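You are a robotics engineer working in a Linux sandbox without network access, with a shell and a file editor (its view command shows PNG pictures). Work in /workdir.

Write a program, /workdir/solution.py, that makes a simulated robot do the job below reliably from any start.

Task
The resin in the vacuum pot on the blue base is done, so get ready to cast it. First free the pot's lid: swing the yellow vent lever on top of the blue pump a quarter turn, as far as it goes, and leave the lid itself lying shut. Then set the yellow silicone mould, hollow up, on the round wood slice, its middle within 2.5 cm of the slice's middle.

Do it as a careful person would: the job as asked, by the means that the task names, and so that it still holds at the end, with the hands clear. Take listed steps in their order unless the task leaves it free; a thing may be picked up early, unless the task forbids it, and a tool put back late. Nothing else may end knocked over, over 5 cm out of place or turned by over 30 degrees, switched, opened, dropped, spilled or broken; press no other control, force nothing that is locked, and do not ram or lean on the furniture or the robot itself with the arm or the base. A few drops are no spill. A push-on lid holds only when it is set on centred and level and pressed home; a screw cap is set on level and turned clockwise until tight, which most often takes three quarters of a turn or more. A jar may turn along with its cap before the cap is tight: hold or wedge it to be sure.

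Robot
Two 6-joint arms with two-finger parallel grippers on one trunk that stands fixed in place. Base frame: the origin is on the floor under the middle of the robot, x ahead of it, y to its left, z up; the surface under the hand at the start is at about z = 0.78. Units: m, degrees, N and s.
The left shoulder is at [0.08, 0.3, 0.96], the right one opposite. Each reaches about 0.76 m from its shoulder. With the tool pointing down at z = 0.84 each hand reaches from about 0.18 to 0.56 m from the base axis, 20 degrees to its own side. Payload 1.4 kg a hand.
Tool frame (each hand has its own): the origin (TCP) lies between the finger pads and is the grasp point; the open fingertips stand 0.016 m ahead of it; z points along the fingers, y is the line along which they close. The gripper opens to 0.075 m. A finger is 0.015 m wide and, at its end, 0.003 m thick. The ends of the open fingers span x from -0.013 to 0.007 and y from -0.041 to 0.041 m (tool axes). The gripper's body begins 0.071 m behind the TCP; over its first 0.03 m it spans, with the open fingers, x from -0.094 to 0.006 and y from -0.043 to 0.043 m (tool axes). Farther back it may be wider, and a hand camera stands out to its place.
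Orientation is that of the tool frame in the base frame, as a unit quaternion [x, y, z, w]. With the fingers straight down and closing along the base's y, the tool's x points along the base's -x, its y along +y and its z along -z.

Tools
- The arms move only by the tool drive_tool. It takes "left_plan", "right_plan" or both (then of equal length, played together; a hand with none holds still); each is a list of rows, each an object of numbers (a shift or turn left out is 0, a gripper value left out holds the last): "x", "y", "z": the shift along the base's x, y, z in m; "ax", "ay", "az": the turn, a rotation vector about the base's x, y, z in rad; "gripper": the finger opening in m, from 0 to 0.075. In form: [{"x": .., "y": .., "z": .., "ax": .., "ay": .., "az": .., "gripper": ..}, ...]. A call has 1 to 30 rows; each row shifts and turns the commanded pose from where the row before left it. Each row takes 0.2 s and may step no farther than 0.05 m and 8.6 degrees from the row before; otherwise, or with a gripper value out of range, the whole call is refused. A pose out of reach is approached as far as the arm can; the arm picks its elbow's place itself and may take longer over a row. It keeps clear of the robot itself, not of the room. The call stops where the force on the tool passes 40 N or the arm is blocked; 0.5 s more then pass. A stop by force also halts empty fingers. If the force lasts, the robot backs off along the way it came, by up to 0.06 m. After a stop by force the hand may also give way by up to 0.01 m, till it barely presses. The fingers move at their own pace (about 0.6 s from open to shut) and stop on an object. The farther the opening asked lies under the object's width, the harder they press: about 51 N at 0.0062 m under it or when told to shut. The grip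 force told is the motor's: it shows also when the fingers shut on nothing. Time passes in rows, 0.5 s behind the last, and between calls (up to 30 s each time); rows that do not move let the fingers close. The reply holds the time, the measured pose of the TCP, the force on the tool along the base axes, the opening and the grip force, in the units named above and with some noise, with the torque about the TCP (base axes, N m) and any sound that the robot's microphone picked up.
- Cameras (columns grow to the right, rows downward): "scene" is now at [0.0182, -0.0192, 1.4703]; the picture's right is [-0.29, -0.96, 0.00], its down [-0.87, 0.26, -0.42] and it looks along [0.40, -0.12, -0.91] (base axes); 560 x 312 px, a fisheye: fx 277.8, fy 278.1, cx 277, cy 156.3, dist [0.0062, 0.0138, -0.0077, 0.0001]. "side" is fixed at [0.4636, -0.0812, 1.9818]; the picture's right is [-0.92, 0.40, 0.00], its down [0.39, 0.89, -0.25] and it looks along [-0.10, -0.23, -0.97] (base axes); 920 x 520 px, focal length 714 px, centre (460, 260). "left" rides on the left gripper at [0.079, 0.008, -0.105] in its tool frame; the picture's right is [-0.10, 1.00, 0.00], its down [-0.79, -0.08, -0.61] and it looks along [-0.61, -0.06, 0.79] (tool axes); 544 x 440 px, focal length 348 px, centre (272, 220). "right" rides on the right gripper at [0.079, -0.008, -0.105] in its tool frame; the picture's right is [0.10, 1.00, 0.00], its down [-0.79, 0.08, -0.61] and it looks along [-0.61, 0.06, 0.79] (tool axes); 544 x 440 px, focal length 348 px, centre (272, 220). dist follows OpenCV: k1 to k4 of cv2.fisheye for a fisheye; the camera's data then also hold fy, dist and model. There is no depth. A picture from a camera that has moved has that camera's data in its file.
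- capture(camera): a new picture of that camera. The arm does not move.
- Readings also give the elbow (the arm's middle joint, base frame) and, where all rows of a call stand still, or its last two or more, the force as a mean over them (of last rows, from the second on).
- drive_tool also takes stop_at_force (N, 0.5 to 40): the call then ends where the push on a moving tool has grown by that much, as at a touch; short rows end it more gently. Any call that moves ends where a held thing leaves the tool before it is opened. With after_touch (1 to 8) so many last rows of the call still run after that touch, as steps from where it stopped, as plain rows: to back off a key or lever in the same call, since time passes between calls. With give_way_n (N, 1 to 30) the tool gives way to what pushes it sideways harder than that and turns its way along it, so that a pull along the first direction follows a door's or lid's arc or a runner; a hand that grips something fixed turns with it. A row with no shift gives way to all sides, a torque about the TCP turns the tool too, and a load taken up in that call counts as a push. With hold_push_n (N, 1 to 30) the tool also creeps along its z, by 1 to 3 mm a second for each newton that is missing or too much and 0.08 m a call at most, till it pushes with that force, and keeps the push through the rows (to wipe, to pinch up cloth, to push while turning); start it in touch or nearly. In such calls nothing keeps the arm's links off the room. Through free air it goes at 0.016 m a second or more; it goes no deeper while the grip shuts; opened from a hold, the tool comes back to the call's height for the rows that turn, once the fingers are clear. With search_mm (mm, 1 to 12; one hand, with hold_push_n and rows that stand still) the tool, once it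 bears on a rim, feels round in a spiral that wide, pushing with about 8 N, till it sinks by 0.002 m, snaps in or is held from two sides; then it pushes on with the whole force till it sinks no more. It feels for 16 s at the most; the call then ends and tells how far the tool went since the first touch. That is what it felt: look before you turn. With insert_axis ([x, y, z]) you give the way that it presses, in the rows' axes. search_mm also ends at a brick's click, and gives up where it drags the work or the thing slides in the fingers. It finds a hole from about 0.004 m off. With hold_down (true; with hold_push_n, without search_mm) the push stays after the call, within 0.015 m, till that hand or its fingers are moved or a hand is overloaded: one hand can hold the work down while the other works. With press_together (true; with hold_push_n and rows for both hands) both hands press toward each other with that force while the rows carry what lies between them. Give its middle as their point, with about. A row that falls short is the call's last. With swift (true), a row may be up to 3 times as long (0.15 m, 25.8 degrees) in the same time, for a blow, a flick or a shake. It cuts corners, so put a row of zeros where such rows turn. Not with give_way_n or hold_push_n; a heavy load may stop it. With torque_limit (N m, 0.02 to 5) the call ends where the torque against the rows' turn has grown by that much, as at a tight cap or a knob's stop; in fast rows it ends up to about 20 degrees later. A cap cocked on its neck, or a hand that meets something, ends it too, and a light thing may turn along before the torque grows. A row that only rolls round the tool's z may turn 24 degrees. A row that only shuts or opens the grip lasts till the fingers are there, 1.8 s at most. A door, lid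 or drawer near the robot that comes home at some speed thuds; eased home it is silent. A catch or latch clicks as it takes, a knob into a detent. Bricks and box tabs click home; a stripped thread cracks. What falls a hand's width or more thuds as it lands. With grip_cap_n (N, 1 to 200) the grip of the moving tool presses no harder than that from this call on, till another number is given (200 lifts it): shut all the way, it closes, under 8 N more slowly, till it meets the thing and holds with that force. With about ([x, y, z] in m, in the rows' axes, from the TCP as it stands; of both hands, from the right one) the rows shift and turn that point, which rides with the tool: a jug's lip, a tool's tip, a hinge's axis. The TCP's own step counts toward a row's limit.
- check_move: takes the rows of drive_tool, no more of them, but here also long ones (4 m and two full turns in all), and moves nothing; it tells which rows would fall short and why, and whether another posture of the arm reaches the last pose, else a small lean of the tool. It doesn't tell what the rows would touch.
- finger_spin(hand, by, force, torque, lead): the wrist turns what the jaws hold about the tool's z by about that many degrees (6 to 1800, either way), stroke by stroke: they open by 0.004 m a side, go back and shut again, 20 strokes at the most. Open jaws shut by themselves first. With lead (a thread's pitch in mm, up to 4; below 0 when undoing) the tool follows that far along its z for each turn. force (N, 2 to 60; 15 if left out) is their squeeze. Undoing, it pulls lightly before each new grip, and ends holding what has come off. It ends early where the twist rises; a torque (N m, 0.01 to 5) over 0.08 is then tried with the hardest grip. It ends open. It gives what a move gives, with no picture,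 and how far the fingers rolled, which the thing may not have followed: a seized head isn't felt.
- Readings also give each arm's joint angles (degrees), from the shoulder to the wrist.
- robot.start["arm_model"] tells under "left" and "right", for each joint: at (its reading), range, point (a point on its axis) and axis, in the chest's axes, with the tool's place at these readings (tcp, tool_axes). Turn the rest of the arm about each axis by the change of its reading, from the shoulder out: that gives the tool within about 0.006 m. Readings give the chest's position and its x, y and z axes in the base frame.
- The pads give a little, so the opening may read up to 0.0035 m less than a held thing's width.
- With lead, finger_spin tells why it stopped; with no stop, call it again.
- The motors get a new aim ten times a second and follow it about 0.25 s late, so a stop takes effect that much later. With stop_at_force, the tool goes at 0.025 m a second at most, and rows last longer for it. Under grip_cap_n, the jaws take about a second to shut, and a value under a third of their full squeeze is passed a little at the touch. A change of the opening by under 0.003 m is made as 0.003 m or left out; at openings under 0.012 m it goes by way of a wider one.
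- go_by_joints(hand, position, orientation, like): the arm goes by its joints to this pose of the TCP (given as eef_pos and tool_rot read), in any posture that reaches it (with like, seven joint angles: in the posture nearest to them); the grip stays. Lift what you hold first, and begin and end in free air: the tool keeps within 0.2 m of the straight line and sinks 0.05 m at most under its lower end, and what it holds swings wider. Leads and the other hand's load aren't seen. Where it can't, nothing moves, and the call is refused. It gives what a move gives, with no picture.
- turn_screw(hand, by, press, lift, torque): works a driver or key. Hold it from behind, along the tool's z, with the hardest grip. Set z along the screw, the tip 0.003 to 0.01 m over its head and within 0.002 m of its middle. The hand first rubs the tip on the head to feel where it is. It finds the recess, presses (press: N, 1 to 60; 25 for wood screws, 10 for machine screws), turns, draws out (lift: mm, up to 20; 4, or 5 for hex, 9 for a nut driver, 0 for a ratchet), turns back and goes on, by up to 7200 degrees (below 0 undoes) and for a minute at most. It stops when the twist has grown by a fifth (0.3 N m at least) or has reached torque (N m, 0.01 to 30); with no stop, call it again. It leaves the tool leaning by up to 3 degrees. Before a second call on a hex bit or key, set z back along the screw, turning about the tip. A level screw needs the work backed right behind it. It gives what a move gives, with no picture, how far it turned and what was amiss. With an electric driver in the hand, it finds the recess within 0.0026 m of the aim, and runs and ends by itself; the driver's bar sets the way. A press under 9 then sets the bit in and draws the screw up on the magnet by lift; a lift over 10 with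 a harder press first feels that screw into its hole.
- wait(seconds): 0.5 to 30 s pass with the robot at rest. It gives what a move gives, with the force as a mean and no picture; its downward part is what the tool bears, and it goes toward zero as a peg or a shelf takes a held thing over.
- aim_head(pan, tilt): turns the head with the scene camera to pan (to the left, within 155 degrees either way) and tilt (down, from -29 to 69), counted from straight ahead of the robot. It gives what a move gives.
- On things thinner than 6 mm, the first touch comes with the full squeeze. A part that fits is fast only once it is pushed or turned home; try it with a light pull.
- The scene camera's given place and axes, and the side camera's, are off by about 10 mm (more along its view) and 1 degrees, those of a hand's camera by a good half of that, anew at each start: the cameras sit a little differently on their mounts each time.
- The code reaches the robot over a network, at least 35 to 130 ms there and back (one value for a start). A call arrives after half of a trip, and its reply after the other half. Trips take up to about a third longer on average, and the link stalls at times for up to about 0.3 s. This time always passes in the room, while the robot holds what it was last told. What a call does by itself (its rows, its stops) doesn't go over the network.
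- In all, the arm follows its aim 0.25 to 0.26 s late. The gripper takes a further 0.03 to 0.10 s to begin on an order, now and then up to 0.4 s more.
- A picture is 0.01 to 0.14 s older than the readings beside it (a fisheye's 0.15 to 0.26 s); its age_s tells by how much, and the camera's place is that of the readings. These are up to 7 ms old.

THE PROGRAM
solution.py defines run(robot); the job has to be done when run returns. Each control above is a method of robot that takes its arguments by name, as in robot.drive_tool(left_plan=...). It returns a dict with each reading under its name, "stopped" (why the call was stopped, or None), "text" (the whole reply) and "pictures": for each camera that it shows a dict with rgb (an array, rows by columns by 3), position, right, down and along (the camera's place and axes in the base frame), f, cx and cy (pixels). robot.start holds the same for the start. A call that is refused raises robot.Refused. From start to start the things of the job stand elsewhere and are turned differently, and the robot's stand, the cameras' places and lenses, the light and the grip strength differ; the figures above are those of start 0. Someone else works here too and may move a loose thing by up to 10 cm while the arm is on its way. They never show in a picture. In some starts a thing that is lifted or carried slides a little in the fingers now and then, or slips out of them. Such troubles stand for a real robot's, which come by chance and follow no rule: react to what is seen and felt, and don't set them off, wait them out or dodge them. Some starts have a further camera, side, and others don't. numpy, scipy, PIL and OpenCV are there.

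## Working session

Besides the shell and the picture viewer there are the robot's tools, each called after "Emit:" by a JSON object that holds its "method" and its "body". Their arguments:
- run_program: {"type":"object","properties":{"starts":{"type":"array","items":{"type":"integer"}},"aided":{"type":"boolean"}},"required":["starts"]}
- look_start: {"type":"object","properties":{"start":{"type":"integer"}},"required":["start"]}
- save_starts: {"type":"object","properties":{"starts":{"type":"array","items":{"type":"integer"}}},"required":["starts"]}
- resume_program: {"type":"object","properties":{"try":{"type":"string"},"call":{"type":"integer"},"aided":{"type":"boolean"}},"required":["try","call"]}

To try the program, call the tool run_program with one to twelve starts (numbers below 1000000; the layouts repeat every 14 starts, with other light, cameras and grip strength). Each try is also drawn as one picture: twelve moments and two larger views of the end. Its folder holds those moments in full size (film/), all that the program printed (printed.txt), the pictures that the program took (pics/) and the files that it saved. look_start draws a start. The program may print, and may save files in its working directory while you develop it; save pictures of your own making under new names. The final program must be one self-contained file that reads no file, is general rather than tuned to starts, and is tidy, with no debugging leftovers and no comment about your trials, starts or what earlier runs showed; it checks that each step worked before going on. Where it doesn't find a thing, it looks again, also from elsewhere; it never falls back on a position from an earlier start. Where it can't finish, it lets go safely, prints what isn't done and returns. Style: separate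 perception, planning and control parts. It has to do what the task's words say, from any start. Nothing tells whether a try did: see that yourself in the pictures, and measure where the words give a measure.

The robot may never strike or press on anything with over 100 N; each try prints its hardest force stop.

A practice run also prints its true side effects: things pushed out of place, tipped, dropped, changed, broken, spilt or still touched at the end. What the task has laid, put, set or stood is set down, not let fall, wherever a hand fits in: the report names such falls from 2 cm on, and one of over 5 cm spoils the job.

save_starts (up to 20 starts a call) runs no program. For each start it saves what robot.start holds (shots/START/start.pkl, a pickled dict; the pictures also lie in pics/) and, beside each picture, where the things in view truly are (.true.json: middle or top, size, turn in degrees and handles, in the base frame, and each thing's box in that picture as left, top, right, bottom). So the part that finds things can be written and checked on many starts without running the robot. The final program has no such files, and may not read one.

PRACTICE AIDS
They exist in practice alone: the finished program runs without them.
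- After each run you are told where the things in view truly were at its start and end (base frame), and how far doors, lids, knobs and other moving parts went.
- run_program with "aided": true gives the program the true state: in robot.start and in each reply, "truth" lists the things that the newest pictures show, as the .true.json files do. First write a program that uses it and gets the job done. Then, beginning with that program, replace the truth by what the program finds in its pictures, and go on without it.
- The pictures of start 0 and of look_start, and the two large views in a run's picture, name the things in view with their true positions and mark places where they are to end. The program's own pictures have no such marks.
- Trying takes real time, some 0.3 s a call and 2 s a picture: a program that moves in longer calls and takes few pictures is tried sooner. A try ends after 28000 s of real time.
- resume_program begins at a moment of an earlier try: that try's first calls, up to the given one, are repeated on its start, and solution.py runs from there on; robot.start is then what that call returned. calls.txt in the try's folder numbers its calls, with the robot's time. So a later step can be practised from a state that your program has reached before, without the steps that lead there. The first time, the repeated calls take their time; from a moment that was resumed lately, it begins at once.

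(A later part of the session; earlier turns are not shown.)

Emit:
{"method": "run_program", "body": {"starts": [1008,1009,1010,1011,1012,1013,1014]}}

```text
start 1008: the program ran to its end; ended at 109 s after 88 calls; force stops 0; side effects: none; picture: runs/027_start1008/film.png
truly, at the start (base frame, m): vent valve middle [0.569, -0.562, 0.959], turned to 0.0 degrees (shut 0.0, open 90.0); yellow silicone mould middle [0.374, -0.099, 0.788], turned -60.0 degrees; large wood slice face top [0.39, -0.237, 0.794], turned 168.0 degrees; rusty nail middle [0.157, -0.695, 0.785], turned -118.0 degrees; kitchen scale tare button middle [0.236, -0.544, 0.799], slid to -0.0 (shut 0.0, open 0.002); rusty nail middle [0.202, -0.742, 0.785], turned -90.0 degrees; kitchen scale middle [0.337, -0.563, 0.789], turned -133.0 degrees; dry piece of bark middle [0.172, -0.792, 0.786], turned -135.0 degrees; compass middle [0.08, -0.764, 0.79], turned -118.0 degrees; wooden stirring stick middle [0.344, -0.879, 0.784], turned -49.0 degrees; foam brush middle [0.06, -0.915, 0.79], turned -166.0 degrees; wooden stirring stick middle [0.331, -0.892, 0.784], turned -44.0 degrees; wooden stirring stick middle [0.317, -0.906, 0.784], turned -39.0 degrees; resin-coated bark middle [-0.033, -0.861, 0.787], turned -135.0 degrees; dry piece of bark middle [0.258, -0.965, 0.787], turned -121.0 degrees; vacuum pump switch middle [0.535, -0.504, 0.838], turned to -14.0 degrees (shut -14.0, open 14.0)
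truly, at the end (base frame, m): vent valve middle [0.569, -0.538, 0.959], turned to 90.0 degrees (shut 0.0, open 90.0); yellow silicone mould middle [0.386, -0.24, 0.802], turned -60.0 degrees; large wood slice face top [0.39, -0.237, 0.794], turned 168.0 degrees; kitchen scale tare button middle [0.236, -0.544, 0.799], slid to -0.0 (shut 0.0, open 0.002); rusty nail middle [0.157, -0.695, 0.785], turned -118.0 degrees; big rusty nail middle [0.088, -0.698, 0.786], turned -142.0 degrees; kitchen scale middle [0.337, -0.563, 0.789], turned -133.0 degrees; rusty nail middle [0.202, -0.742, 0.785], turned -90.0 degrees; rusty nail middle [0.066, -0.723, 0.785], turned -11.0 degrees; big rusty nail middle [0.039, -0.717, 0.786], turned 79.0 degrees; rusty nail middle [0.07, -0.754, 0.785], turned -162.0 degrees; compass needle middle [0.078, -0.763, 0.792], turned to 0.0 degrees (shut 0.0, open 360.0); compass middle [0.08, -0.764, 0.79], turned -118.0 degrees; dry piece of bark middle [0.172, -0.792, 0.786], turned -135.0 degrees; work lamp arm middle [0.297, -0.882, 1.198], turned to 0.0 degrees (shut 0.0, open -75.0); vacuum pump switch middle [0.535, -0.504, 0.838], turned to -14.0 degrees (shut -14.0, open 14.0)
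truly, parts that move: vent valve turns from 0 (shut) to 90 (open) degrees: 0 at the start, 0 to 90 on the way, 90 at the end; kitchen scale tare button slides from 0 (shut) to 2 (open) mm: -0 at the start, -0 to -0 on the way, -0 at the end; vacuum pump switch turns from -14 (shut) to 14 (open) degrees: -14 at the start, -14 to -14 on the way, -14 at the end; degasser lid turns from 0 (shut) to 100 (open) degrees: -0 at the start, -0 to -0 on the way, -0 at the end; work lamp arm turns from 0 (shut) to -75 (open) degrees: 0 at the start, 0 to 0 on the way, 0 at the end; work lamp switch turns from -14 (shut) to 14 (open) degrees: 14 at the start, 14 to 14 on the way, 14 at the end; compass needle turns from 0 (shut) to 360 (open) degrees: 0 at the start, 0 to 0 on the way, 0 at the end
Done: the pot is vented and the mould lies on the slice.

start 1009: the program ran to its end; ended at 131 s after 105 calls; force stops 0; side effects: none; picture: runs/027_start1009/film.png
truly, at the start (base frame, m): vent valve middle [0.545, 0.7, 0.959], turned to 0.0 degrees (shut 0.0, open 90.0); yellow silicone mould middle [0.381, 0.172, 0.788], turned -136.0 degrees; large wood slice face top [0.294, 0.327, 0.794], turned 138.0 degrees; plastic cup middle [0.368, 0.75, 0.871], turned 0.0 degrees; degasser lid middle [0.368, 0.754, 0.954], turned to -0.0 degrees (shut 0.0, open 100.0); sponge middle [-0.06, 0.63, 0.816]; vacuum pump switch middle [0.528, 0.635, 0.838], turned to -14.0 degrees (shut -14.0, open 14.0); rough wood slice middle [0.294, 0.327, 0.787], turned -172.0 degrees
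truly, at the end (base frame, m): vent valve middle [0.528, 0.683, 0.959], turned to 90.0 degrees (shut 0.0, open 90.0); yellow silicone mould middle [0.287, 0.329, 0.802], turned -133.0 degrees; large wood slice face top [0.294, 0.327, 0.794], turned 138.0 degrees; degasser lid middle [0.368, 0.754, 0.954], turned to -0.0 degrees (shut 0.0, open 100.0); sponge middle [-0.06, 0.63, 0.816]; plastic cup middle [0.368, 0.75, 0.871], turned 0.0 degrees; rough wood slice middle [0.294, 0.327, 0.787], turned -172.0 degrees; vacuum pump switch middle [0.528, 0.635, 0.838], turned to -14.0 degrees (shut -14.0, open 14.0)
truly, parts that move: vent valve turns from 0 (shut) to 90 (open) degrees: 0 at the start, 0 to 90 on the way, 90 at the end; degasser lid turns from 0 (shut) to 100 (open) degrees: -0 at the start, -0 to -0 on the way, -0 at the end; vacuum pump switch turns from -14 (shut) to 14 (open) degrees: -14 at the start, -14 to -14 on the way, -14 at the end; kitchen scale tare button slides from 0 (shut) to 2 (open) mm: -0 at the start, -0 to -0 on the way, -0 at the end; work lamp switch turns from -14 (shut) to 14 (open) degrees: 14 at the start, 14 to 14 on the way, 14 at the end; vacuum gauge needle turns from 0 (shut) to 275 (open) degrees: -0 at the start, -0 to -0 on the way, -0 at the end
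Done: the pot is vented and the mould lies on the slice.

start 1010: the program ran to its end; ended at 118 s after 90 calls; force stops 0; side effects: none; picture: runs/027_start1010/film.png
truly, at the start (base frame, m): vent valve middle [0.534, -0.598, 0.959], turned to 0.0 degrees (shut 0.0, open 90.0); yellow silicone mould middle [0.299, -0.016, 0.788], turned 121.0 degrees; large wood slice face top [0.363, -0.168, 0.794], turned -155.0 degrees; rusty nail middle [0.166, -0.778, 0.785], turned -90.0 degrees; big rusty nail middle [0.052, -0.733, 0.786], turned -142.0 degrees; kitchen scale tare button middle [0.238, -0.457, 0.799], slid to -0.0 (shut 0.0, open 0.002); dry piece of bark middle [0.137, -0.827, 0.786], turned -135.0 degrees; rusty nail middle [0.031, -0.759, 0.785], turned -11.0 degrees; compass middle [0.044, -0.799, 0.79], turned -118.0 degrees; big rusty nail middle [0.003, -0.752, 0.786], turned 79.0 degrees; kitchen scale middle [0.338, -0.475, 0.789], turned -133.0 degrees; wooden stirring stick middle [0.309, -0.914, 0.784], turned -49.0 degrees; wooden stirring stick middle [0.296, -0.928, 0.784], turned -44.0 degrees; vacuum pump switch middle [0.5, -0.54, 0.838], turned to -14.0 degrees (shut -14.0, open 14.0); wooden stirring stick middle [0.282, -0.941, 0.784], turned -39.0 degrees; foam brush middle [0.025, -0.95, 0.79], turned -166.0 degrees
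truly, at the end (base frame, m): vent valve middle [0.534, -0.573, 0.959], turned to 90.0 degrees (shut 0.0, open 90.0); yellow silicone mould middle [0.365, -0.169, 0.802], turned 121.0 degrees; large wood slice face top [0.363, -0.168, 0.794], turned -155.0 degrees; kitchen scale tare button middle [0.238, -0.457, 0.799], slid to -0.0 (shut 0.0, open 0.002); rusty nail middle [0.122, -0.73, 0.785], turned -118.0 degrees; big rusty nail middle [0.052, -0.733, 0.786], turned -142.0 degrees; kitchen scale middle [0.338, -0.475, 0.789], turned -133.0 degrees; rusty nail middle [0.166, -0.778, 0.785], turned -90.0 degrees; rusty nail middle [0.031, -0.759, 0.785], turned -11.0 degrees; big rusty nail middle [0.003, -0.752, 0.786], turned 79.0 degrees; rusty nail middle [0.034, -0.789, 0.785], turned -162.0 degrees; compass needle middle [0.042, -0.798, 0.792], turned to 0.0 degrees (shut 0.0, open 360.0); compass middle [0.044, -0.799, 0.79], turned -118.0 degrees; dry piece of bark middle [0.137, -0.827, 0.786], turned -135.0 degrees; vacuum pump switch middle [0.5, -0.54, 0.838], turned to -14.0 degrees (shut -14.0, open 14.0); work lamp arm middle [0.262, -0.917, 1.198], turned to 0.0 degrees (shut 0.0, open -75.0)
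truly, parts that move: vent valve turns from 0 (shut) to 90 (open) degrees: 0 at the start, 0 to 90 on the way, 90 at the end; kitchen scale tare button slides from 0 (shut) to 2 (open) mm: -0 at the start, -0 to -0 on the way, -0 at the end; vacuum pump switch turns from -14 (shut) to 14 (open) degrees: -14 at the start, -14 to -14 on the way, -14 at the end; degasser lid turns from 0 (shut) to 100 (open) degrees: -0 at the start, -0 to -0 on the way, -0 at the end; work lamp arm turns from 0 (shut) to -75 (open) degrees: 0 at the start, 0 to 0 on the way, 0 at the end; work lamp switch turns from -14 (shut) to 14 (open) degrees: 14 at the start, 14 to 14 on the way, 14 at the end; compass needle turns from 0 (shut) to 360 (open) degrees: 0 at the start, 0 to 0 on the way, 0 at the end
Done: the pot is vented and the mould lies on the slice.

start 1011: the program ran to its end; ended at 129 s after 95 calls; force stops 0; side effects: none; picture: runs/027_start1011/film.png
truly, at the start (base frame, m): vent valve middle [0.75, 0.005, 0.959], turned to 0.0 degrees (shut 0.0, open 90.0); yellow silicone mould middle [0.23, 0.075, 0.788], turned 70.0 degrees; large wood slice face top [0.247, 0.209, 0.794], turned -96.0 degrees; kitchen scale tare button middle [0.441, -0.152, 0.799], slid to -0.0 (shut 0.0, open 0.002); big rusty nail middle [0.506, -0.432, 0.786], turned -97.0 degrees; rusty nail middle [0.553, -0.38, 0.785], turned -73.0 degrees; rough wood slice middle [0.247, 0.209, 0.787], turned -46.0 degrees; rusty nail middle [0.508, -0.465, 0.785], turned 34.0 degrees; big rusty nail middle [0.484, -0.479, 0.786], turned 124.0 degrees; rusty nail middle [0.532, -0.484, 0.785], turned -117.0 degrees; rusty nail middle [0.618, -0.383, 0.785], turned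 -45.0 degrees; compass middle [0.546, -0.484, 0.79], turned -73.0 degrees; kitchen scale middle [0.525, -0.094, 0.789], turned -88.0 degrees; dry piece of bark middle [0.631, -0.438, 0.786], turned -90.0 degrees; resin-wet nail middle [0.515, -0.631, 0.792], turned 91.0 degrees; resin-coated bark middle [0.536, -0.632, 0.787], turned -90.0 degrees
truly, at the end (base frame, m): vent valve middle [0.733, 0.022, 0.959], turned to 90.0 degrees (shut 0.0, open 90.0); yellow silicone mould middle [0.25, 0.212, 0.802], turned 149.0 degrees; large wood slice face top [0.247, 0.209, 0.794], turned -96.0 degrees; rough wood slice middle [0.247, 0.209, 0.787], turned -46.0 degrees; kitchen scale tare button middle [0.441, -0.152, 0.799], slid to -0.0 (shut 0.0, open 0.002); big rusty nail middle [0.506, -0.432, 0.786], turned -97.0 degrees; rusty nail middle [0.553, -0.38, 0.785], turned -73.0 degrees; big rusty nail middle [0.484, -0.479, 0.786], turned 124.0 degrees; rusty nail middle [0.508, -0.465, 0.785], turned 34.0 degrees; rusty nail middle [0.532, -0.484, 0.785], turned -117.0 degrees; kitchen scale middle [0.525, -0.094, 0.789], turned -88.0 degrees; compass needle middle [0.544, -0.485, 0.792], turned to 0.0 degrees (shut 0.0, open 360.0); compass middle [0.546, -0.484, 0.79], turned -73.0 degrees; rusty nail middle [0.618, -0.383, 0.785], turned -45.0 degrees; dry piece of bark middle [0.631, -0.438, 0.786], turned -90.0 degrees; resin-coated bark middle [0.536, -0.632, 0.787], turned -90.0 degrees
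truly, parts that move: vent valve turns from 0 (shut) to 90 (open) degrees: 0 at the start, 0 to 90 on the way, 90 at the end; kitchen scale tare button slides from 0 (shut) to 2 (open) mm: -0 at the start, -0 to -0 on the way, -0 at the end; vacuum pump switch turns from -14 (shut) to 14 (open) degrees: -14 at the start, -14 to -14 on the way, -14 at the end; degasser lid turns from 0 (shut) to 100 (open) degrees: -0 at the start, -0 to -0 on the way, -0 at the end; work lamp arm turns from 0 (shut) to -75 (open) degrees: 0 at the start, 0 to 0 on the way, 0 at the end; vacuum gauge needle turns from 0 (shut) to 275 (open) degrees: -0 at the start, -0 to -0 on the way, -0 at the end; work lamp switch turns from -14 (shut) to 14 (open) degrees: 14 at the start, 14 to 14 on the way, 14 at the end; compass needle turns from 0 (shut) to 360 (open) degrees: 0 at the start, 0 to 0 on the way, 0 at the end
Done: the pot is vented and the mould lies on the slice.

start 1012: the program ran to its end; ended at 121 s after 92 calls; force stops 1, the hardest at 40 N; side effects: none; picture: runs/027_start1012/film.png
truly, at the start (base frame, m): vent valve middle [0.75, 0.005, 0.959], turned to 0.0 degrees (shut 0.0, open 90.0); yellow silicone mould middle [0.333, 0.123, 0.788], turned 78.0 degrees; large wood slice face top [0.527, 0.14, 0.794], turned -140.0 degrees; big rusty nail middle [0.506, -0.432, 0.786], turned -97.0 degrees; rusty nail middle [0.553, -0.38, 0.785], turned -73.0 degrees; rusty nail middle [0.508, -0.465, 0.785], turned 34.0 degrees; big rusty nail middle [0.484, -0.479, 0.786], turned 124.0 degrees; rough wood slice middle [0.527, 0.14, 0.787], turned -90.0 degrees; kitchen scale tare button middle [0.608, -0.218, 0.799], slid to -0.0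 (shut 0.0, open 0.002); rusty nail middle [0.532, -0.484, 0.785], turned -117.0 degrees; compass needle middle [0.544, -0.485, 0.792], turned to 0.0 degrees (shut 0.0, open 360.0); compass middle [0.546, -0.484, 0.79], turned -73.0 degrees; rusty nail middle [0.618, -0.383, 0.785], turned -45.0 degrees; dry piece of bark middle [0.631, -0.438, 0.786], turned -90.0 degrees; kitchen scale middle [0.692, -0.16, 0.789], turned -88.0 degrees; resin-wet nail middle [0.52, -0.629, 0.792], turned -90.0 degrees
truly, at the end (base frame, m): vent valve middle [0.733, 0.022, 0.959], turned to 90.0 degrees (shut 0.0, open 90.0); yellow silicone mould middle [0.524, 0.142, 0.802], turned 79.0 degrees; large wood slice face top [0.527, 0.14, 0.794], turned -140.0 degrees; big rusty nail middle [0.506, -0.432, 0.786], turned -97.0 degrees; rusty nail middle [0.553, -0.38, 0.785], turned -73.0 degrees; big rusty nail middle [0.484, -0.479, 0.786], turned 124.0 degrees; rusty nail middle [0.508, -0.465, 0.785], turned 34.0 degrees; rough wood slice middle [0.527, 0.14, 0.787], turned -90.0 degrees; rusty nail middle [0.532, -0.484, 0.785], turned -117.0 degrees; compass needle middle [0.544, -0.485, 0.792], turned to 0.0 degrees (shut 0.0, open 360.0); kitchen scale tare button middle [0.608, -0.218, 0.799], slid to -0.0 (shut 0.0, open 0.002); compass middle [0.546, -0.484, 0.79], turned -73.0 degrees; rusty nail middle [0.618, -0.383, 0.785], turned -45.0 degrees; dry piece of bark middle [0.631, -0.438, 0.786], turned -90.0 degrees; resin-wet nail middle [0.52, -0.629, 0.792], turned -90.0 degrees; resin-wet nail middle [0.515, -0.631, 0.792], turned 91.0 degrees
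truly, parts that move: vent valve turns from 0 (shut) to 90 (open) degrees: 0 at the start, 0 to 90 on the way, 90 at the end; kitchen scale tare button slides from 0 (shut) to 2 (open) mm: -0 at the start, -0 to -0 on the way, -0 at the end; compass needle turns from 0 (shut) to 360 (open) degrees: 0 at the start, 0 to 0 on the way, 0 at the end; vacuum pump switch turns from -14 (shut) to 14 (open) degrees: -14 at the start, -14 to -14 on the way, -14 at the end; degasser lid turns from 0 (shut) to 100 (open) degrees: -0 at the start, -0 to -0 on the way, -0 at the end; work lamp arm turns from 0 (shut) to -75 (open) degrees: 0 at the start, 0 to 0 on the way, 0 at the end; work lamp switch turns from -14 (shut) to 14 (open) degrees: 14 at the start, 14 to 14 on the way, 14 at the end; vacuum gauge needle turns from 0 (shut) to 275 (open) degrees: -0 at the start, -0 to -0 on the way, -0 at the end
Setback: the right arm was stopped: stopped in row 1 (right hand): the force on the tool passed its limit at 40 N (the readings are from after the stop); the commanded pose is now the measured one.
Done: the pot is vented and the mould lies on the slice.

start 1013: the program ran to its end; ended at 115 s after 92 calls; force stops 0; side effects: none; picture: runs/027_start1013/film.png
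truly, at the start (base frame, m): vent valve middle [0.75, 0.005, 0.959], turned to 0.0 degrees (shut 0.0, open 90.0); yellow silicone mould middle [0.323, 0.018, 0.788], turned -161.0 degrees; large wood slice face top [0.393, 0.15, 0.794], turned 127.0 degrees; rough wood slice middle [0.393, 0.15, 0.787], turned 177.0 degrees; kitchen scale tare button middle [0.538, -0.218, 0.799], slid to -0.0 (shut 0.0, open 0.002); big rusty nail middle [0.506, -0.432, 0.786], turned -97.0 degrees; rusty nail middle [0.553, -0.38, 0.785], turned -73.0 degrees; rusty nail middle [0.508, -0.465, 0.785], turned 34.0 degrees; big rusty nail middle [0.484, -0.479, 0.786], turned 124.0 degrees; rusty nail middle [0.532, -0.484, 0.785], turned -117.0 degrees; rusty nail middle [0.618, -0.383, 0.785], turned -45.0 degrees; compass needle middle [0.544, -0.485, 0.792], turned to 0.0 degrees (shut 0.0, open 360.0); compass middle [0.546, -0.484, 0.79], turned -73.0 degrees; kitchen scale middle [0.622, -0.16, 0.789], turned -88.0 degrees; dry piece of bark middle [0.631, -0.438, 0.786], turned -90.0 degrees; resin-coated bark middle [0.536, -0.632, 0.787], turned -90.0 degrees
truly, at the end (base frame, m): vent valve middle [0.733, 0.022, 0.959], turned to 90.0 degrees (shut 0.0, open 90.0); yellow silicone mould middle [0.395, 0.157, 0.802], turned -161.0 degrees; large wood slice face top [0.393, 0.15, 0.794], turned 127.0 degrees; rough wood slice middle [0.393, 0.15, 0.787], turned 177.0 degrees; kitchen scale tare button middle [0.538, -0.218, 0.799], slid to -0.0 (shut 0.0, open 0.002); big rusty nail middle [0.506, -0.432, 0.786], turned -97.0 degrees; rusty nail middle [0.553, -0.38, 0.785], turned -73.0 degrees; big rusty nail middle [0.484, -0.479, 0.786], turned 124.0 degrees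; rusty nail middle [0.508, -0.465, 0.785], turned 34.0 degrees; rusty nail middle [0.532, -0.484, 0.785], turned -117.0 degrees; compass needle middle [0.544, -0.485, 0.792], turned to 0.0 degrees (shut 0.0, open 360.0); compass middle [0.546, -0.484, 0.79], turned -73.0 degrees; rusty nail middle [0.618, -0.383, 0.785], turned -45.0 degrees; kitchen scale middle [0.622, -0.16, 0.789], turned -88.0 degrees; dry piece of bark middle [0.631, -0.438, 0.786], turned -90.0 degrees; resin-coated bark middle [0.536, -0.632, 0.787], turned -90.0 degrees
truly, parts that move: vent valve turns from 0 (shut) to 90 (open) degrees: 0 at the start, 0 to 90 on the way, 90 at the end; kitchen scale tare button slides from 0 (shut) to 2 (open) mm: -0 at the start, -0 to -0 on the way, -0 at the end; compass needle turns from 0 (shut) to 360 (open) degrees: 0 at the start, 0 to 0 on the way, 0 at the end; vacuum pump switch turns from -14 (shut) to 14 (open) degrees: -14 at the start, -14 to -14 on the way, -14 at the end; degasser lid turns from 0 (shut) to 100 (open) degrees: -0 at the start, -0 to -0 on the way, -0 at the end; work lamp arm turns from 0 (shut) to -75 (open) degrees: 0 at the start, 0 to 0 on the way, 0 at the end; vacuum gauge needle turns from 0 (shut) to 275 (open) degrees: -0 at the start, -0 to -0 on the way, -0 at the end; work lamp switch turns from -14 (shut) to 14 (open) degrees: 14 at the start, 14 to 14 on the way, 14 at the end
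Done: the pot is vented and the mould lies on the slice.

start 1014: the program ran to its end; ended at 123 s after 89 calls; force stops 0; side effects: none; picture: runs/027_start1014/film.png
truly, at the start (base frame, m): vent valve middle [0.75, 0.005, 0.959], turned to 0.0 degrees (shut 0.0, open 90.0); yellow silicone mould middle [0.261, 0.126, 0.788], turned 102.0 degrees; large wood slice face top [0.391, 0.081, 0.794], turned 141.0 degrees; kitchen scale tare button middle [0.441, -0.164, 0.799], slid to -0.0 (shut 0.0, open 0.002); big rusty nail middle [0.506, -0.432, 0.786], turned -97.0 degrees; rusty nail middle [0.553, -0.38, 0.785], turned -73.0 degrees; rusty nail middle [0.508, -0.465, 0.785], turned 34.0 degrees; big rusty nail middle [0.484, -0.479, 0.786], turned 124.0 degrees; rough wood slice middle [0.391, 0.081, 0.787], turned -169.0 degrees; rusty nail middle [0.532, -0.484, 0.785], turned -117.0 degrees; kitchen scale middle [0.525, -0.106, 0.789], turned -88.0 degrees; rusty nail middle [0.618, -0.383, 0.785], turned -45.0 degrees; compass needle middle [0.544, -0.485, 0.792], turned to 0.0 degrees (shut 0.0, open 360.0); compass middle [0.546, -0.484, 0.79], turned -73.0 degrees; dry piece of bark middle [0.631, -0.438, 0.786], turned -90.0 degrees; resin-coated bark middle [0.536, -0.632, 0.787], turned -90.0 degrees
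truly, at the end (base frame, m): vent valve middle [0.733, 0.022, 0.959], turned to 90.0 degrees (shut 0.0, open 90.0); yellow silicone mould middle [0.395, 0.083, 0.802], turned 162.0 degrees; large wood slice face top [0.391, 0.081, 0.794], turned 141.0 degrees; kitchen scale tare button middle [0.441, -0.164, 0.799], slid to -0.0 (shut 0.0, open 0.002); big rusty nail middle [0.506, -0.432, 0.786], turned -97.0 degrees; rough wood slice middle [0.391, 0.081, 0.787], turned -169.0 degrees; rusty nail middle [0.553, -0.38, 0.785], turned -73.0 degrees; big rusty nail middle [0.484, -0.479, 0.786], turned 124.0 degrees; rusty nail middle [0.508, -0.465, 0.785], turned 34.0 degrees; kitchen scale middle [0.525, -0.106, 0.789], turned -88.0 degrees; rusty nail middle [0.532, -0.484, 0.785], turned -117.0 degrees; compass needle middle [0.544, -0.485, 0.792], turned to 0.0 degrees (shut 0.0, open 360.0); compass middle [0.546, -0.484, 0.79], turned -73.0 degrees; rusty nail middle [0.618, -0.383, 0.785], turned -45.0 degrees; dry piece of bark middle [0.631, -0.438, 0.786], turned -90.0 degrees; resin-coated bark middle [0.536, -0.632, 0.787], turned -90.0 degrees
truly, parts that move: vent valve turns from 0 (shut) to 90 (open) degrees: 0 at the start, 0 to 90 on the way, 90 at the end; kitchen scale tare button slides from 0 (shut) to 2 (open) mm: -0 at the start, -0 to -0 on the way, -0 at the end; compass needle turns from 0 (shut) to 360 (open) degrees: 0 at the start, 0 to 0 on the way, 0 at the end; vacuum pump switch turns from -14 (shut) to 14 (open) degrees: -14 at the start, -14 to -14 on the way, -14 at the end; degasser lid turns from 0 (shut) to 100 (open) degrees: -0 at the start, -0 to -0 on the way, -0 at the end; work lamp arm turns from 0 (shut) to -75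 (open) degrees: 0 at the start, 0 to 0 on the way, 0 at the end; vacuum gauge needle turns from 0 (shut) to 275 (open) degrees: -0 at the start, -0 to -0 on the way, -0 at the end; work lamp switch turns from -14 (shut) to 14 (open) degrees: 14 at the start, 14 to 14 on the way, 14 at the end
Done: the pot is vented and the mould lies on the slice.
```

```bash
cd /workdir && md5sum solution.py dev/final_v1.py && ls runs | tail -15 && cat runs/027_start1012/calls.txt | head -80 && cat runs/027_start1012/printed.txt
```

```text
01b1cf9a382be01b4a498e9fbfa9d6e2  solution.py
01b1cf9a382be01b4a498e9fbfa9d6e2  dev/final_v1.py
026_start104
026_start105
026_start106
026_start107
026_start108
026_start109
026_start110
026_start111
027_start1008
027_start1009
027_start1010
027_start1011
027_start1012
027_start1013
027_start1014
1 1.5 s aim_head
2 2.6 s wait
3 2.6 s capture
4 9.0 s drive_tool
5 10.1 s wait
6 10.1 s capture
7 15.8 s drive_tool
8 16.9 s wait
9 17.0 s capture
10 19.2 s drive_tool
11 20.0 s drive_tool
12 21.1 s wait
13 21.3 s capture
14 23.6 s drive_tool
15 24.6 s wait
16 24.7 s capture
17 25.8 s drive_tool
18 26.5 s drive_tool
19 27.3 s drive_tool
20 28.2 s drive_tool
21 29.0 s drive_tool
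22 29.9 s drive_tool
23 30.7 s drive_tool
24 31.5 s drive_tool
25 32.5 s drive_tool
26 33.3 s drive_tool
27 34.3 s drive_tool
28 35.0 s drive_tool
29 36.0 s drive_tool
30 37.0 s drive_tool
31 37.8 s drive_tool
32 38.8 s drive_tool
33 39.7 s drive_tool
34 40.5 s drive_tool
35 41.3 s drive_tool
36 42.1 s drive_tool
37 42.9 s drive_tool
38 43.7 s drive_tool
39 44.5 s drive_tool
40 45.3 s drive_tool
41 46.0 s drive_tool
42 46.8 s drive_tool
43 47.6 s drive_tool
44 48.4 s drive_tool
45 49.4 s drive_tool
46 50.5 s drive_tool
47 52.5 s drive_tool
48 55.8 s drive_tool
49 59.6 s drive_tool
50 60.4 s go_by_joints
51 61.5 s aim_head
52 62.6 s wait
53 62.6 s capture
54 71.1 s drive_tool
55 72.2 s wait
56 72.3 s capture
57 76.9 s drive_tool
58 78.0 s aim_head
59 79.1 s wait
60 79.1 s capture
61 83.3 s drive_tool
62 84.4 s wait
63 84.5 s capture
64 86.5 s drive_tool
65 87.3 s drive_tool
66 88.4 s wait
67 88.5 s capture
68 90.9 s drive_tool
69 92.0 s wait
70 92.0 s capture
71 93.9 s drive_tool
72 94.9 s drive_tool
73 97.5 s drive_tool
74 98.4 s drive_tool
75 103.2 s drive_tool
76 104.0 s drive_tool
77 104.8 s drive_tool
78 105.9 s wait
79 105.9 s capture
80 107.0 s drive_tool
Setback: the right arm was stopped: stopped in row 1 (right hand): the force on the tool passed its limit at 40 N (the readings are from after the stop); the commanded pose is now the measured one.
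Done: the pot is vented and the mould lies on the slice.
```

```bash
cd /workdir && wc -l src/*.py && cat src/30_arm.py src/32_lever.py
```

```text
  112 src/00_base.py
   54 src/01_shapes.py
  206 src/10_vision.py
   32 src/11_fingers.py
   71 src/12_pump.py
  182 src/13_things.py
   51 src/20_arm.py
  210 src/21_plan.py
  132 src/30_arm.py
   29 src/31_body.py
   89 src/32_lever.py
  189 src/33_mould.py
   20 src/34_run.py
 1377 total


# ---------------------------------------------------------------------------
# Control
# ---------------------------------------------------------------------------

FAST, SLOW, GENTLE = 0.03, 0.01, 0.004  # metres a row
GRIP_FORCE = 25  # newtons
SHUT_GAP, HELD_GAP, OPEN_GAP = 0.004, (0.04, 0.068), OPEN - 0.002  # finger openings
MOST_BIAS = 0.03


class Setback(Exception):
    """A step went wrong; it may be tried again."""


class Arm:
    """One arm with its gripper and camera.

    The joints are soft, so the arm is sent to its aim plus a `bias` that `settle` learns.
    """

    def __init__(self, robot, side):
        self.robot, self.side = robot, side
        self.model = ArmModel(robot.start, side)
        self._read(robot.start)
        self.command, self.bias, self.interrupted = self.pose, np.zeros(3), False
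        self.aim, self.rest_bearing = Aim.of(self.pose), azimuth(self.pose.p - self.model.base)
        self.nominal = Picture(robot.start["pictures"][side]).pose.inverse() @ self.pose
        self.tool, self.tool_quality = self.nominal, 0.0

    def _read(self, reply):
        rotation = Rotation.from_quat(reply[f"{self.side}_tool_rot"]).as_matrix()
        self.pose = Pose(np.array(reply[f"{self.side}_eef_pos"], float), rotation)
        self.gap, self.joints = reply[f"{self.side}_finger_gap"], list(reply[f"{self.side}_joint angles"])

    @property
    def holds(self):
        """Whether the fingers stand as they do round the mould."""
        return HELD_GAP[0] < self.gap < HELD_GAP[1]

    def _drive(self, rows, **options):
        for done in range(0, len(rows), 30):
            try:
                reply = self.robot.drive_tool(**{f"{self.side}_plan": rows[done:done + 30]}, **options)
                self._read(reply)
                stopped = "the pose is out of reach" if "out of reach" in reply["text"] else reply["stopped"]
            except self.robot.Refused as refusal:
                stopped = str(refusal)
            if stopped:
                self.command, self.aim, self.bias = self.pose, Aim.of(self.pose), np.zeros(3)
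                self.interrupted = True
                raise Setback(f"the {self.side} arm was stopped: {stopped}")

    def move(self, aims, step=FAST):
        """Go through the aims in straight lines."""
        rows = []
        for aim in map(self.model.within_reach, aims):
            goal = self.model.within_reach(aim.shifted(self.bias)).pose
            shift, rotation = goal.p - self.command.p, turn_between(self.command.R, goal.R)
            count = int(np.ceil(max(np.linalg.norm(shift) / step, np.linalg.norm(rotation) / (200 * step), 1)))
            values = (np.r_[shift, np.radians(rotation)] / count).tolist()
            rows += [dict(zip(("x", "y", "z", "ax", "ay", "az"), values))] * count
            self.command, self.aim = goal, aim
        self._drive(rows)

    def travel(self, aim):
        """Go a long way, over the things on the table."""
        self.bias = np.zeros(3)
        self.move(route(self.model, self.aim, aim))

    def lift(self):
        self.bias = np.zeros(3)
        self.move([self.aim.shifted(0.06 * UP)], SLOW)

    def let_go(self):
        """Release what the fingers hold and lift them; empty ones stay shut, so that they push nothing aside."""
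        if SHUT_GAP < self.gap < OPEN_GAP:
            self.grip(OPEN)
        self.lift()

    def rest(self):
        """Draw the hand in and open it; after an interrupted move, give the robot its commanded pose anew."""
        self.travel(tucked(self.model, self.rest_bearing))
        if self.gap < OPEN_GAP:
            self.grip(OPEN)
        if self.interrupted:
            self.interrupted = False
            with contextlib.suppress(self.robot.Refused):
                self._read(self.robot.go_by_joints(
                    hand=self.side, position=self.command.p.tolist(),
                    orientation=Rotation.from_matrix(self.command.R).as_quat().tolist(), like=self.joints))

    def miss(self, point):
        """How far a point of the tool is from where the aim wants it."""
        return self.aim.pose(point) - self.pose(point)

    def settle(self, point, tolerance=0.002, effort=0.03):
        """Work against friction and sag until a point of the tool is in place.

        The bias changes by `effort` at most, which limits the force where something is in the way.
        """
        low, high = np.maximum(self.bias - effort, -MOST_BIAS), np.minimum(self.bias + effort, MOST_BIAS)
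        before = np.full(3, np.inf)
        for _ in range(8):
            miss = self.miss(point)
            stuck = np.abs(miss - before) < 0.0007
            nudge = np.sign(miss) * np.clip(np.abs(miss), 0.005 * stuck, 0.012) * (np.abs(miss) > tolerance * 0.7)
            goal = self.model.within_reach(self.aim.shifted(np.clip(self.bias + nudge, low, high)))
            if np.all(np.abs(miss) < tolerance) or np.linalg.norm(goal.p - self.command.p) < 0.001:
                return
            self.bias, before = goal.p - self.aim.p, miss
            self.move([self.aim], SLOW)

    def grip(self, opening):
        self._drive([{"gripper": opening}], grip_cap_n=GRIP_FORCE)
        self._drive([{"gripper": opening}] * 2)

    def wait(self, seconds):
        self._read(self.robot.wait(seconds=seconds))

    def look(self):
        """A picture whose camera is placed as the fingers in it show, so that it agrees with the arm's readings."""
        self.wait(0.5)
        picture = Picture(self.robot.capture(camera=self.side)["pictures"][self.side])
        if self.gap > OPEN_GAP and self.tool_quality < 0.85:
            tool, quality = locate_tool(picture, self.nominal)
            if quality > self.tool_quality:
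                self.tool, self.tool_quality = tool, quality
        picture.pose = picture.pose @ self.nominal @ self.tool.inverse()
        picture.hidden, picture.doubt = gripper_mask(picture, self.tool, self.gap), 3.0
        return picture
def see_pump(arm, guess):
    """The pump and the lever's angle as the hand's camera shows them from the viewpoint."""
    for _ in range(2):
        found = fit_pump_close(arm.look(), arm.pose(PUSH_TIP), guess, LEVER_ANGLES, 0.025)
        if found is not None:
            return found
    raise Setback("the hand's camera does not show the pump clearly")


def line_up(arm, push, seen, angle):
    """Bring the finger in beside the lever's back, a little low, and return the pump's pose as found on the way.

    Close views show little of the pump, so each is fitted from what was `seen` at the viewpoint.
    """
    def aim(back):
        return push.aim(pump, angle, STAND_OFF, back).shifted(-0.006 * UP * (back == 0))

    def off(goal):
        return np.linalg.norm((goal.pose(PUSH_TIP) - arm.pose(PUSH_TIP)) * [1, 1, 0.5])

    pump = upright(seen, arm.pose(PUSH_TIP))
    for back, tolerance in ((0.05, 0.02), (0.025, 0.006), (0.0, 0.003)):
        for _ in range(3):
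            arm.move([aim(back)], SLOW if back > 0.03 else GENTLE)
            arm.settle(PUSH_TIP, max(0.002, tolerance / 2))
            found = fit_pump_close(arm.look(), arm.pose(PUSH_TIP), seen, [angle], 0.008)
            if found is not None:
                pump = upright(found[0], arm.pose(PUSH_TIP))
            if off(arm.model.within_reach(aim(back))) < tolerance:
                break
    if off(aim(0)) > OVERLAP:
        raise Setback("the finger does not get to the lever")
    return pump


def push_lever(arm, push, pump, angle):
    """Push the lever round in short steps, since the hand dips where the stretched arm turns back."""
    for reached, gap in push.stroke(angle):
        arm.move([push.aim(pump, reached, gap)], GENTLE)
        arm.settle(PUSH_TIP, np.array([0.004, 0.004, 0.005]), 0.015)
        caught_under = gap < 0 and arm.miss(PUSH_TIP)[2] > 0.014
        if caught_under:
            break
    arm.bias *= UP
    arm.move([push.aim(pump, reached, STAND_OFF)], GENTLE)


class Venting:
    """Step one: swing the vent lever to its stop."""

    def __init__(self, body):
        self.body = body
        self.pump = None
        self.last_side = None

    def carry_out(self):
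        """Find the pump and work its lever; a further attempt prefers the other hand."""
        self.pump = self.body.search(
            "the pump", lambda picture: first(find_pump(picture, angle) for angle in LEVER_ANGLES))
        models = self.body.models
        fresh = {side: model for side, model in models.items() if side != self.last_side}
        push = plan_push(fresh, self.pump) or plan_push(models, self.pump)
        viewpoint = push and push.viewpoint(models[push.side], self.pump)
        if viewpoint is None:
            raise Setback("the lever is out of reach")
        arm, self.last_side = self.body.arms[push.side], push.side
        try:
            arm.travel(viewpoint)
            self.swing(arm, push, viewpoint)
        finally:
            arm.rest()

    def swing(self, arm, push, viewpoint):
        """Look and push by turns until the lever is seen at its stop."""
        seen, before = self.pump, -np.inf
        for _ in range(4):
            seen, angle = see_pump(arm, seen)
            goes_no_farther = before > LEVER_TRAVEL - 8 and abs(angle - before) < 1.5
            if angle > LEVER_TRAVEL - 2.5 or goes_no_farther:
                return
            before = angle
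            push = plan_push({arm.side: arm.model}, upright(seen, arm.pose(PUSH_TIP))) or push
            try:
                push_lever(arm, push, line_up(arm, push, seen, angle), angle)
            finally:
                arm.move([arm.aim.shifted(-0.06 * heading(arm.aim.yaw))], SLOW)
                arm.bias = np.zeros(3)
                arm.move([viewpoint], SLOW * 1.5)
        raise Setback("the lever does not go all the way")
```

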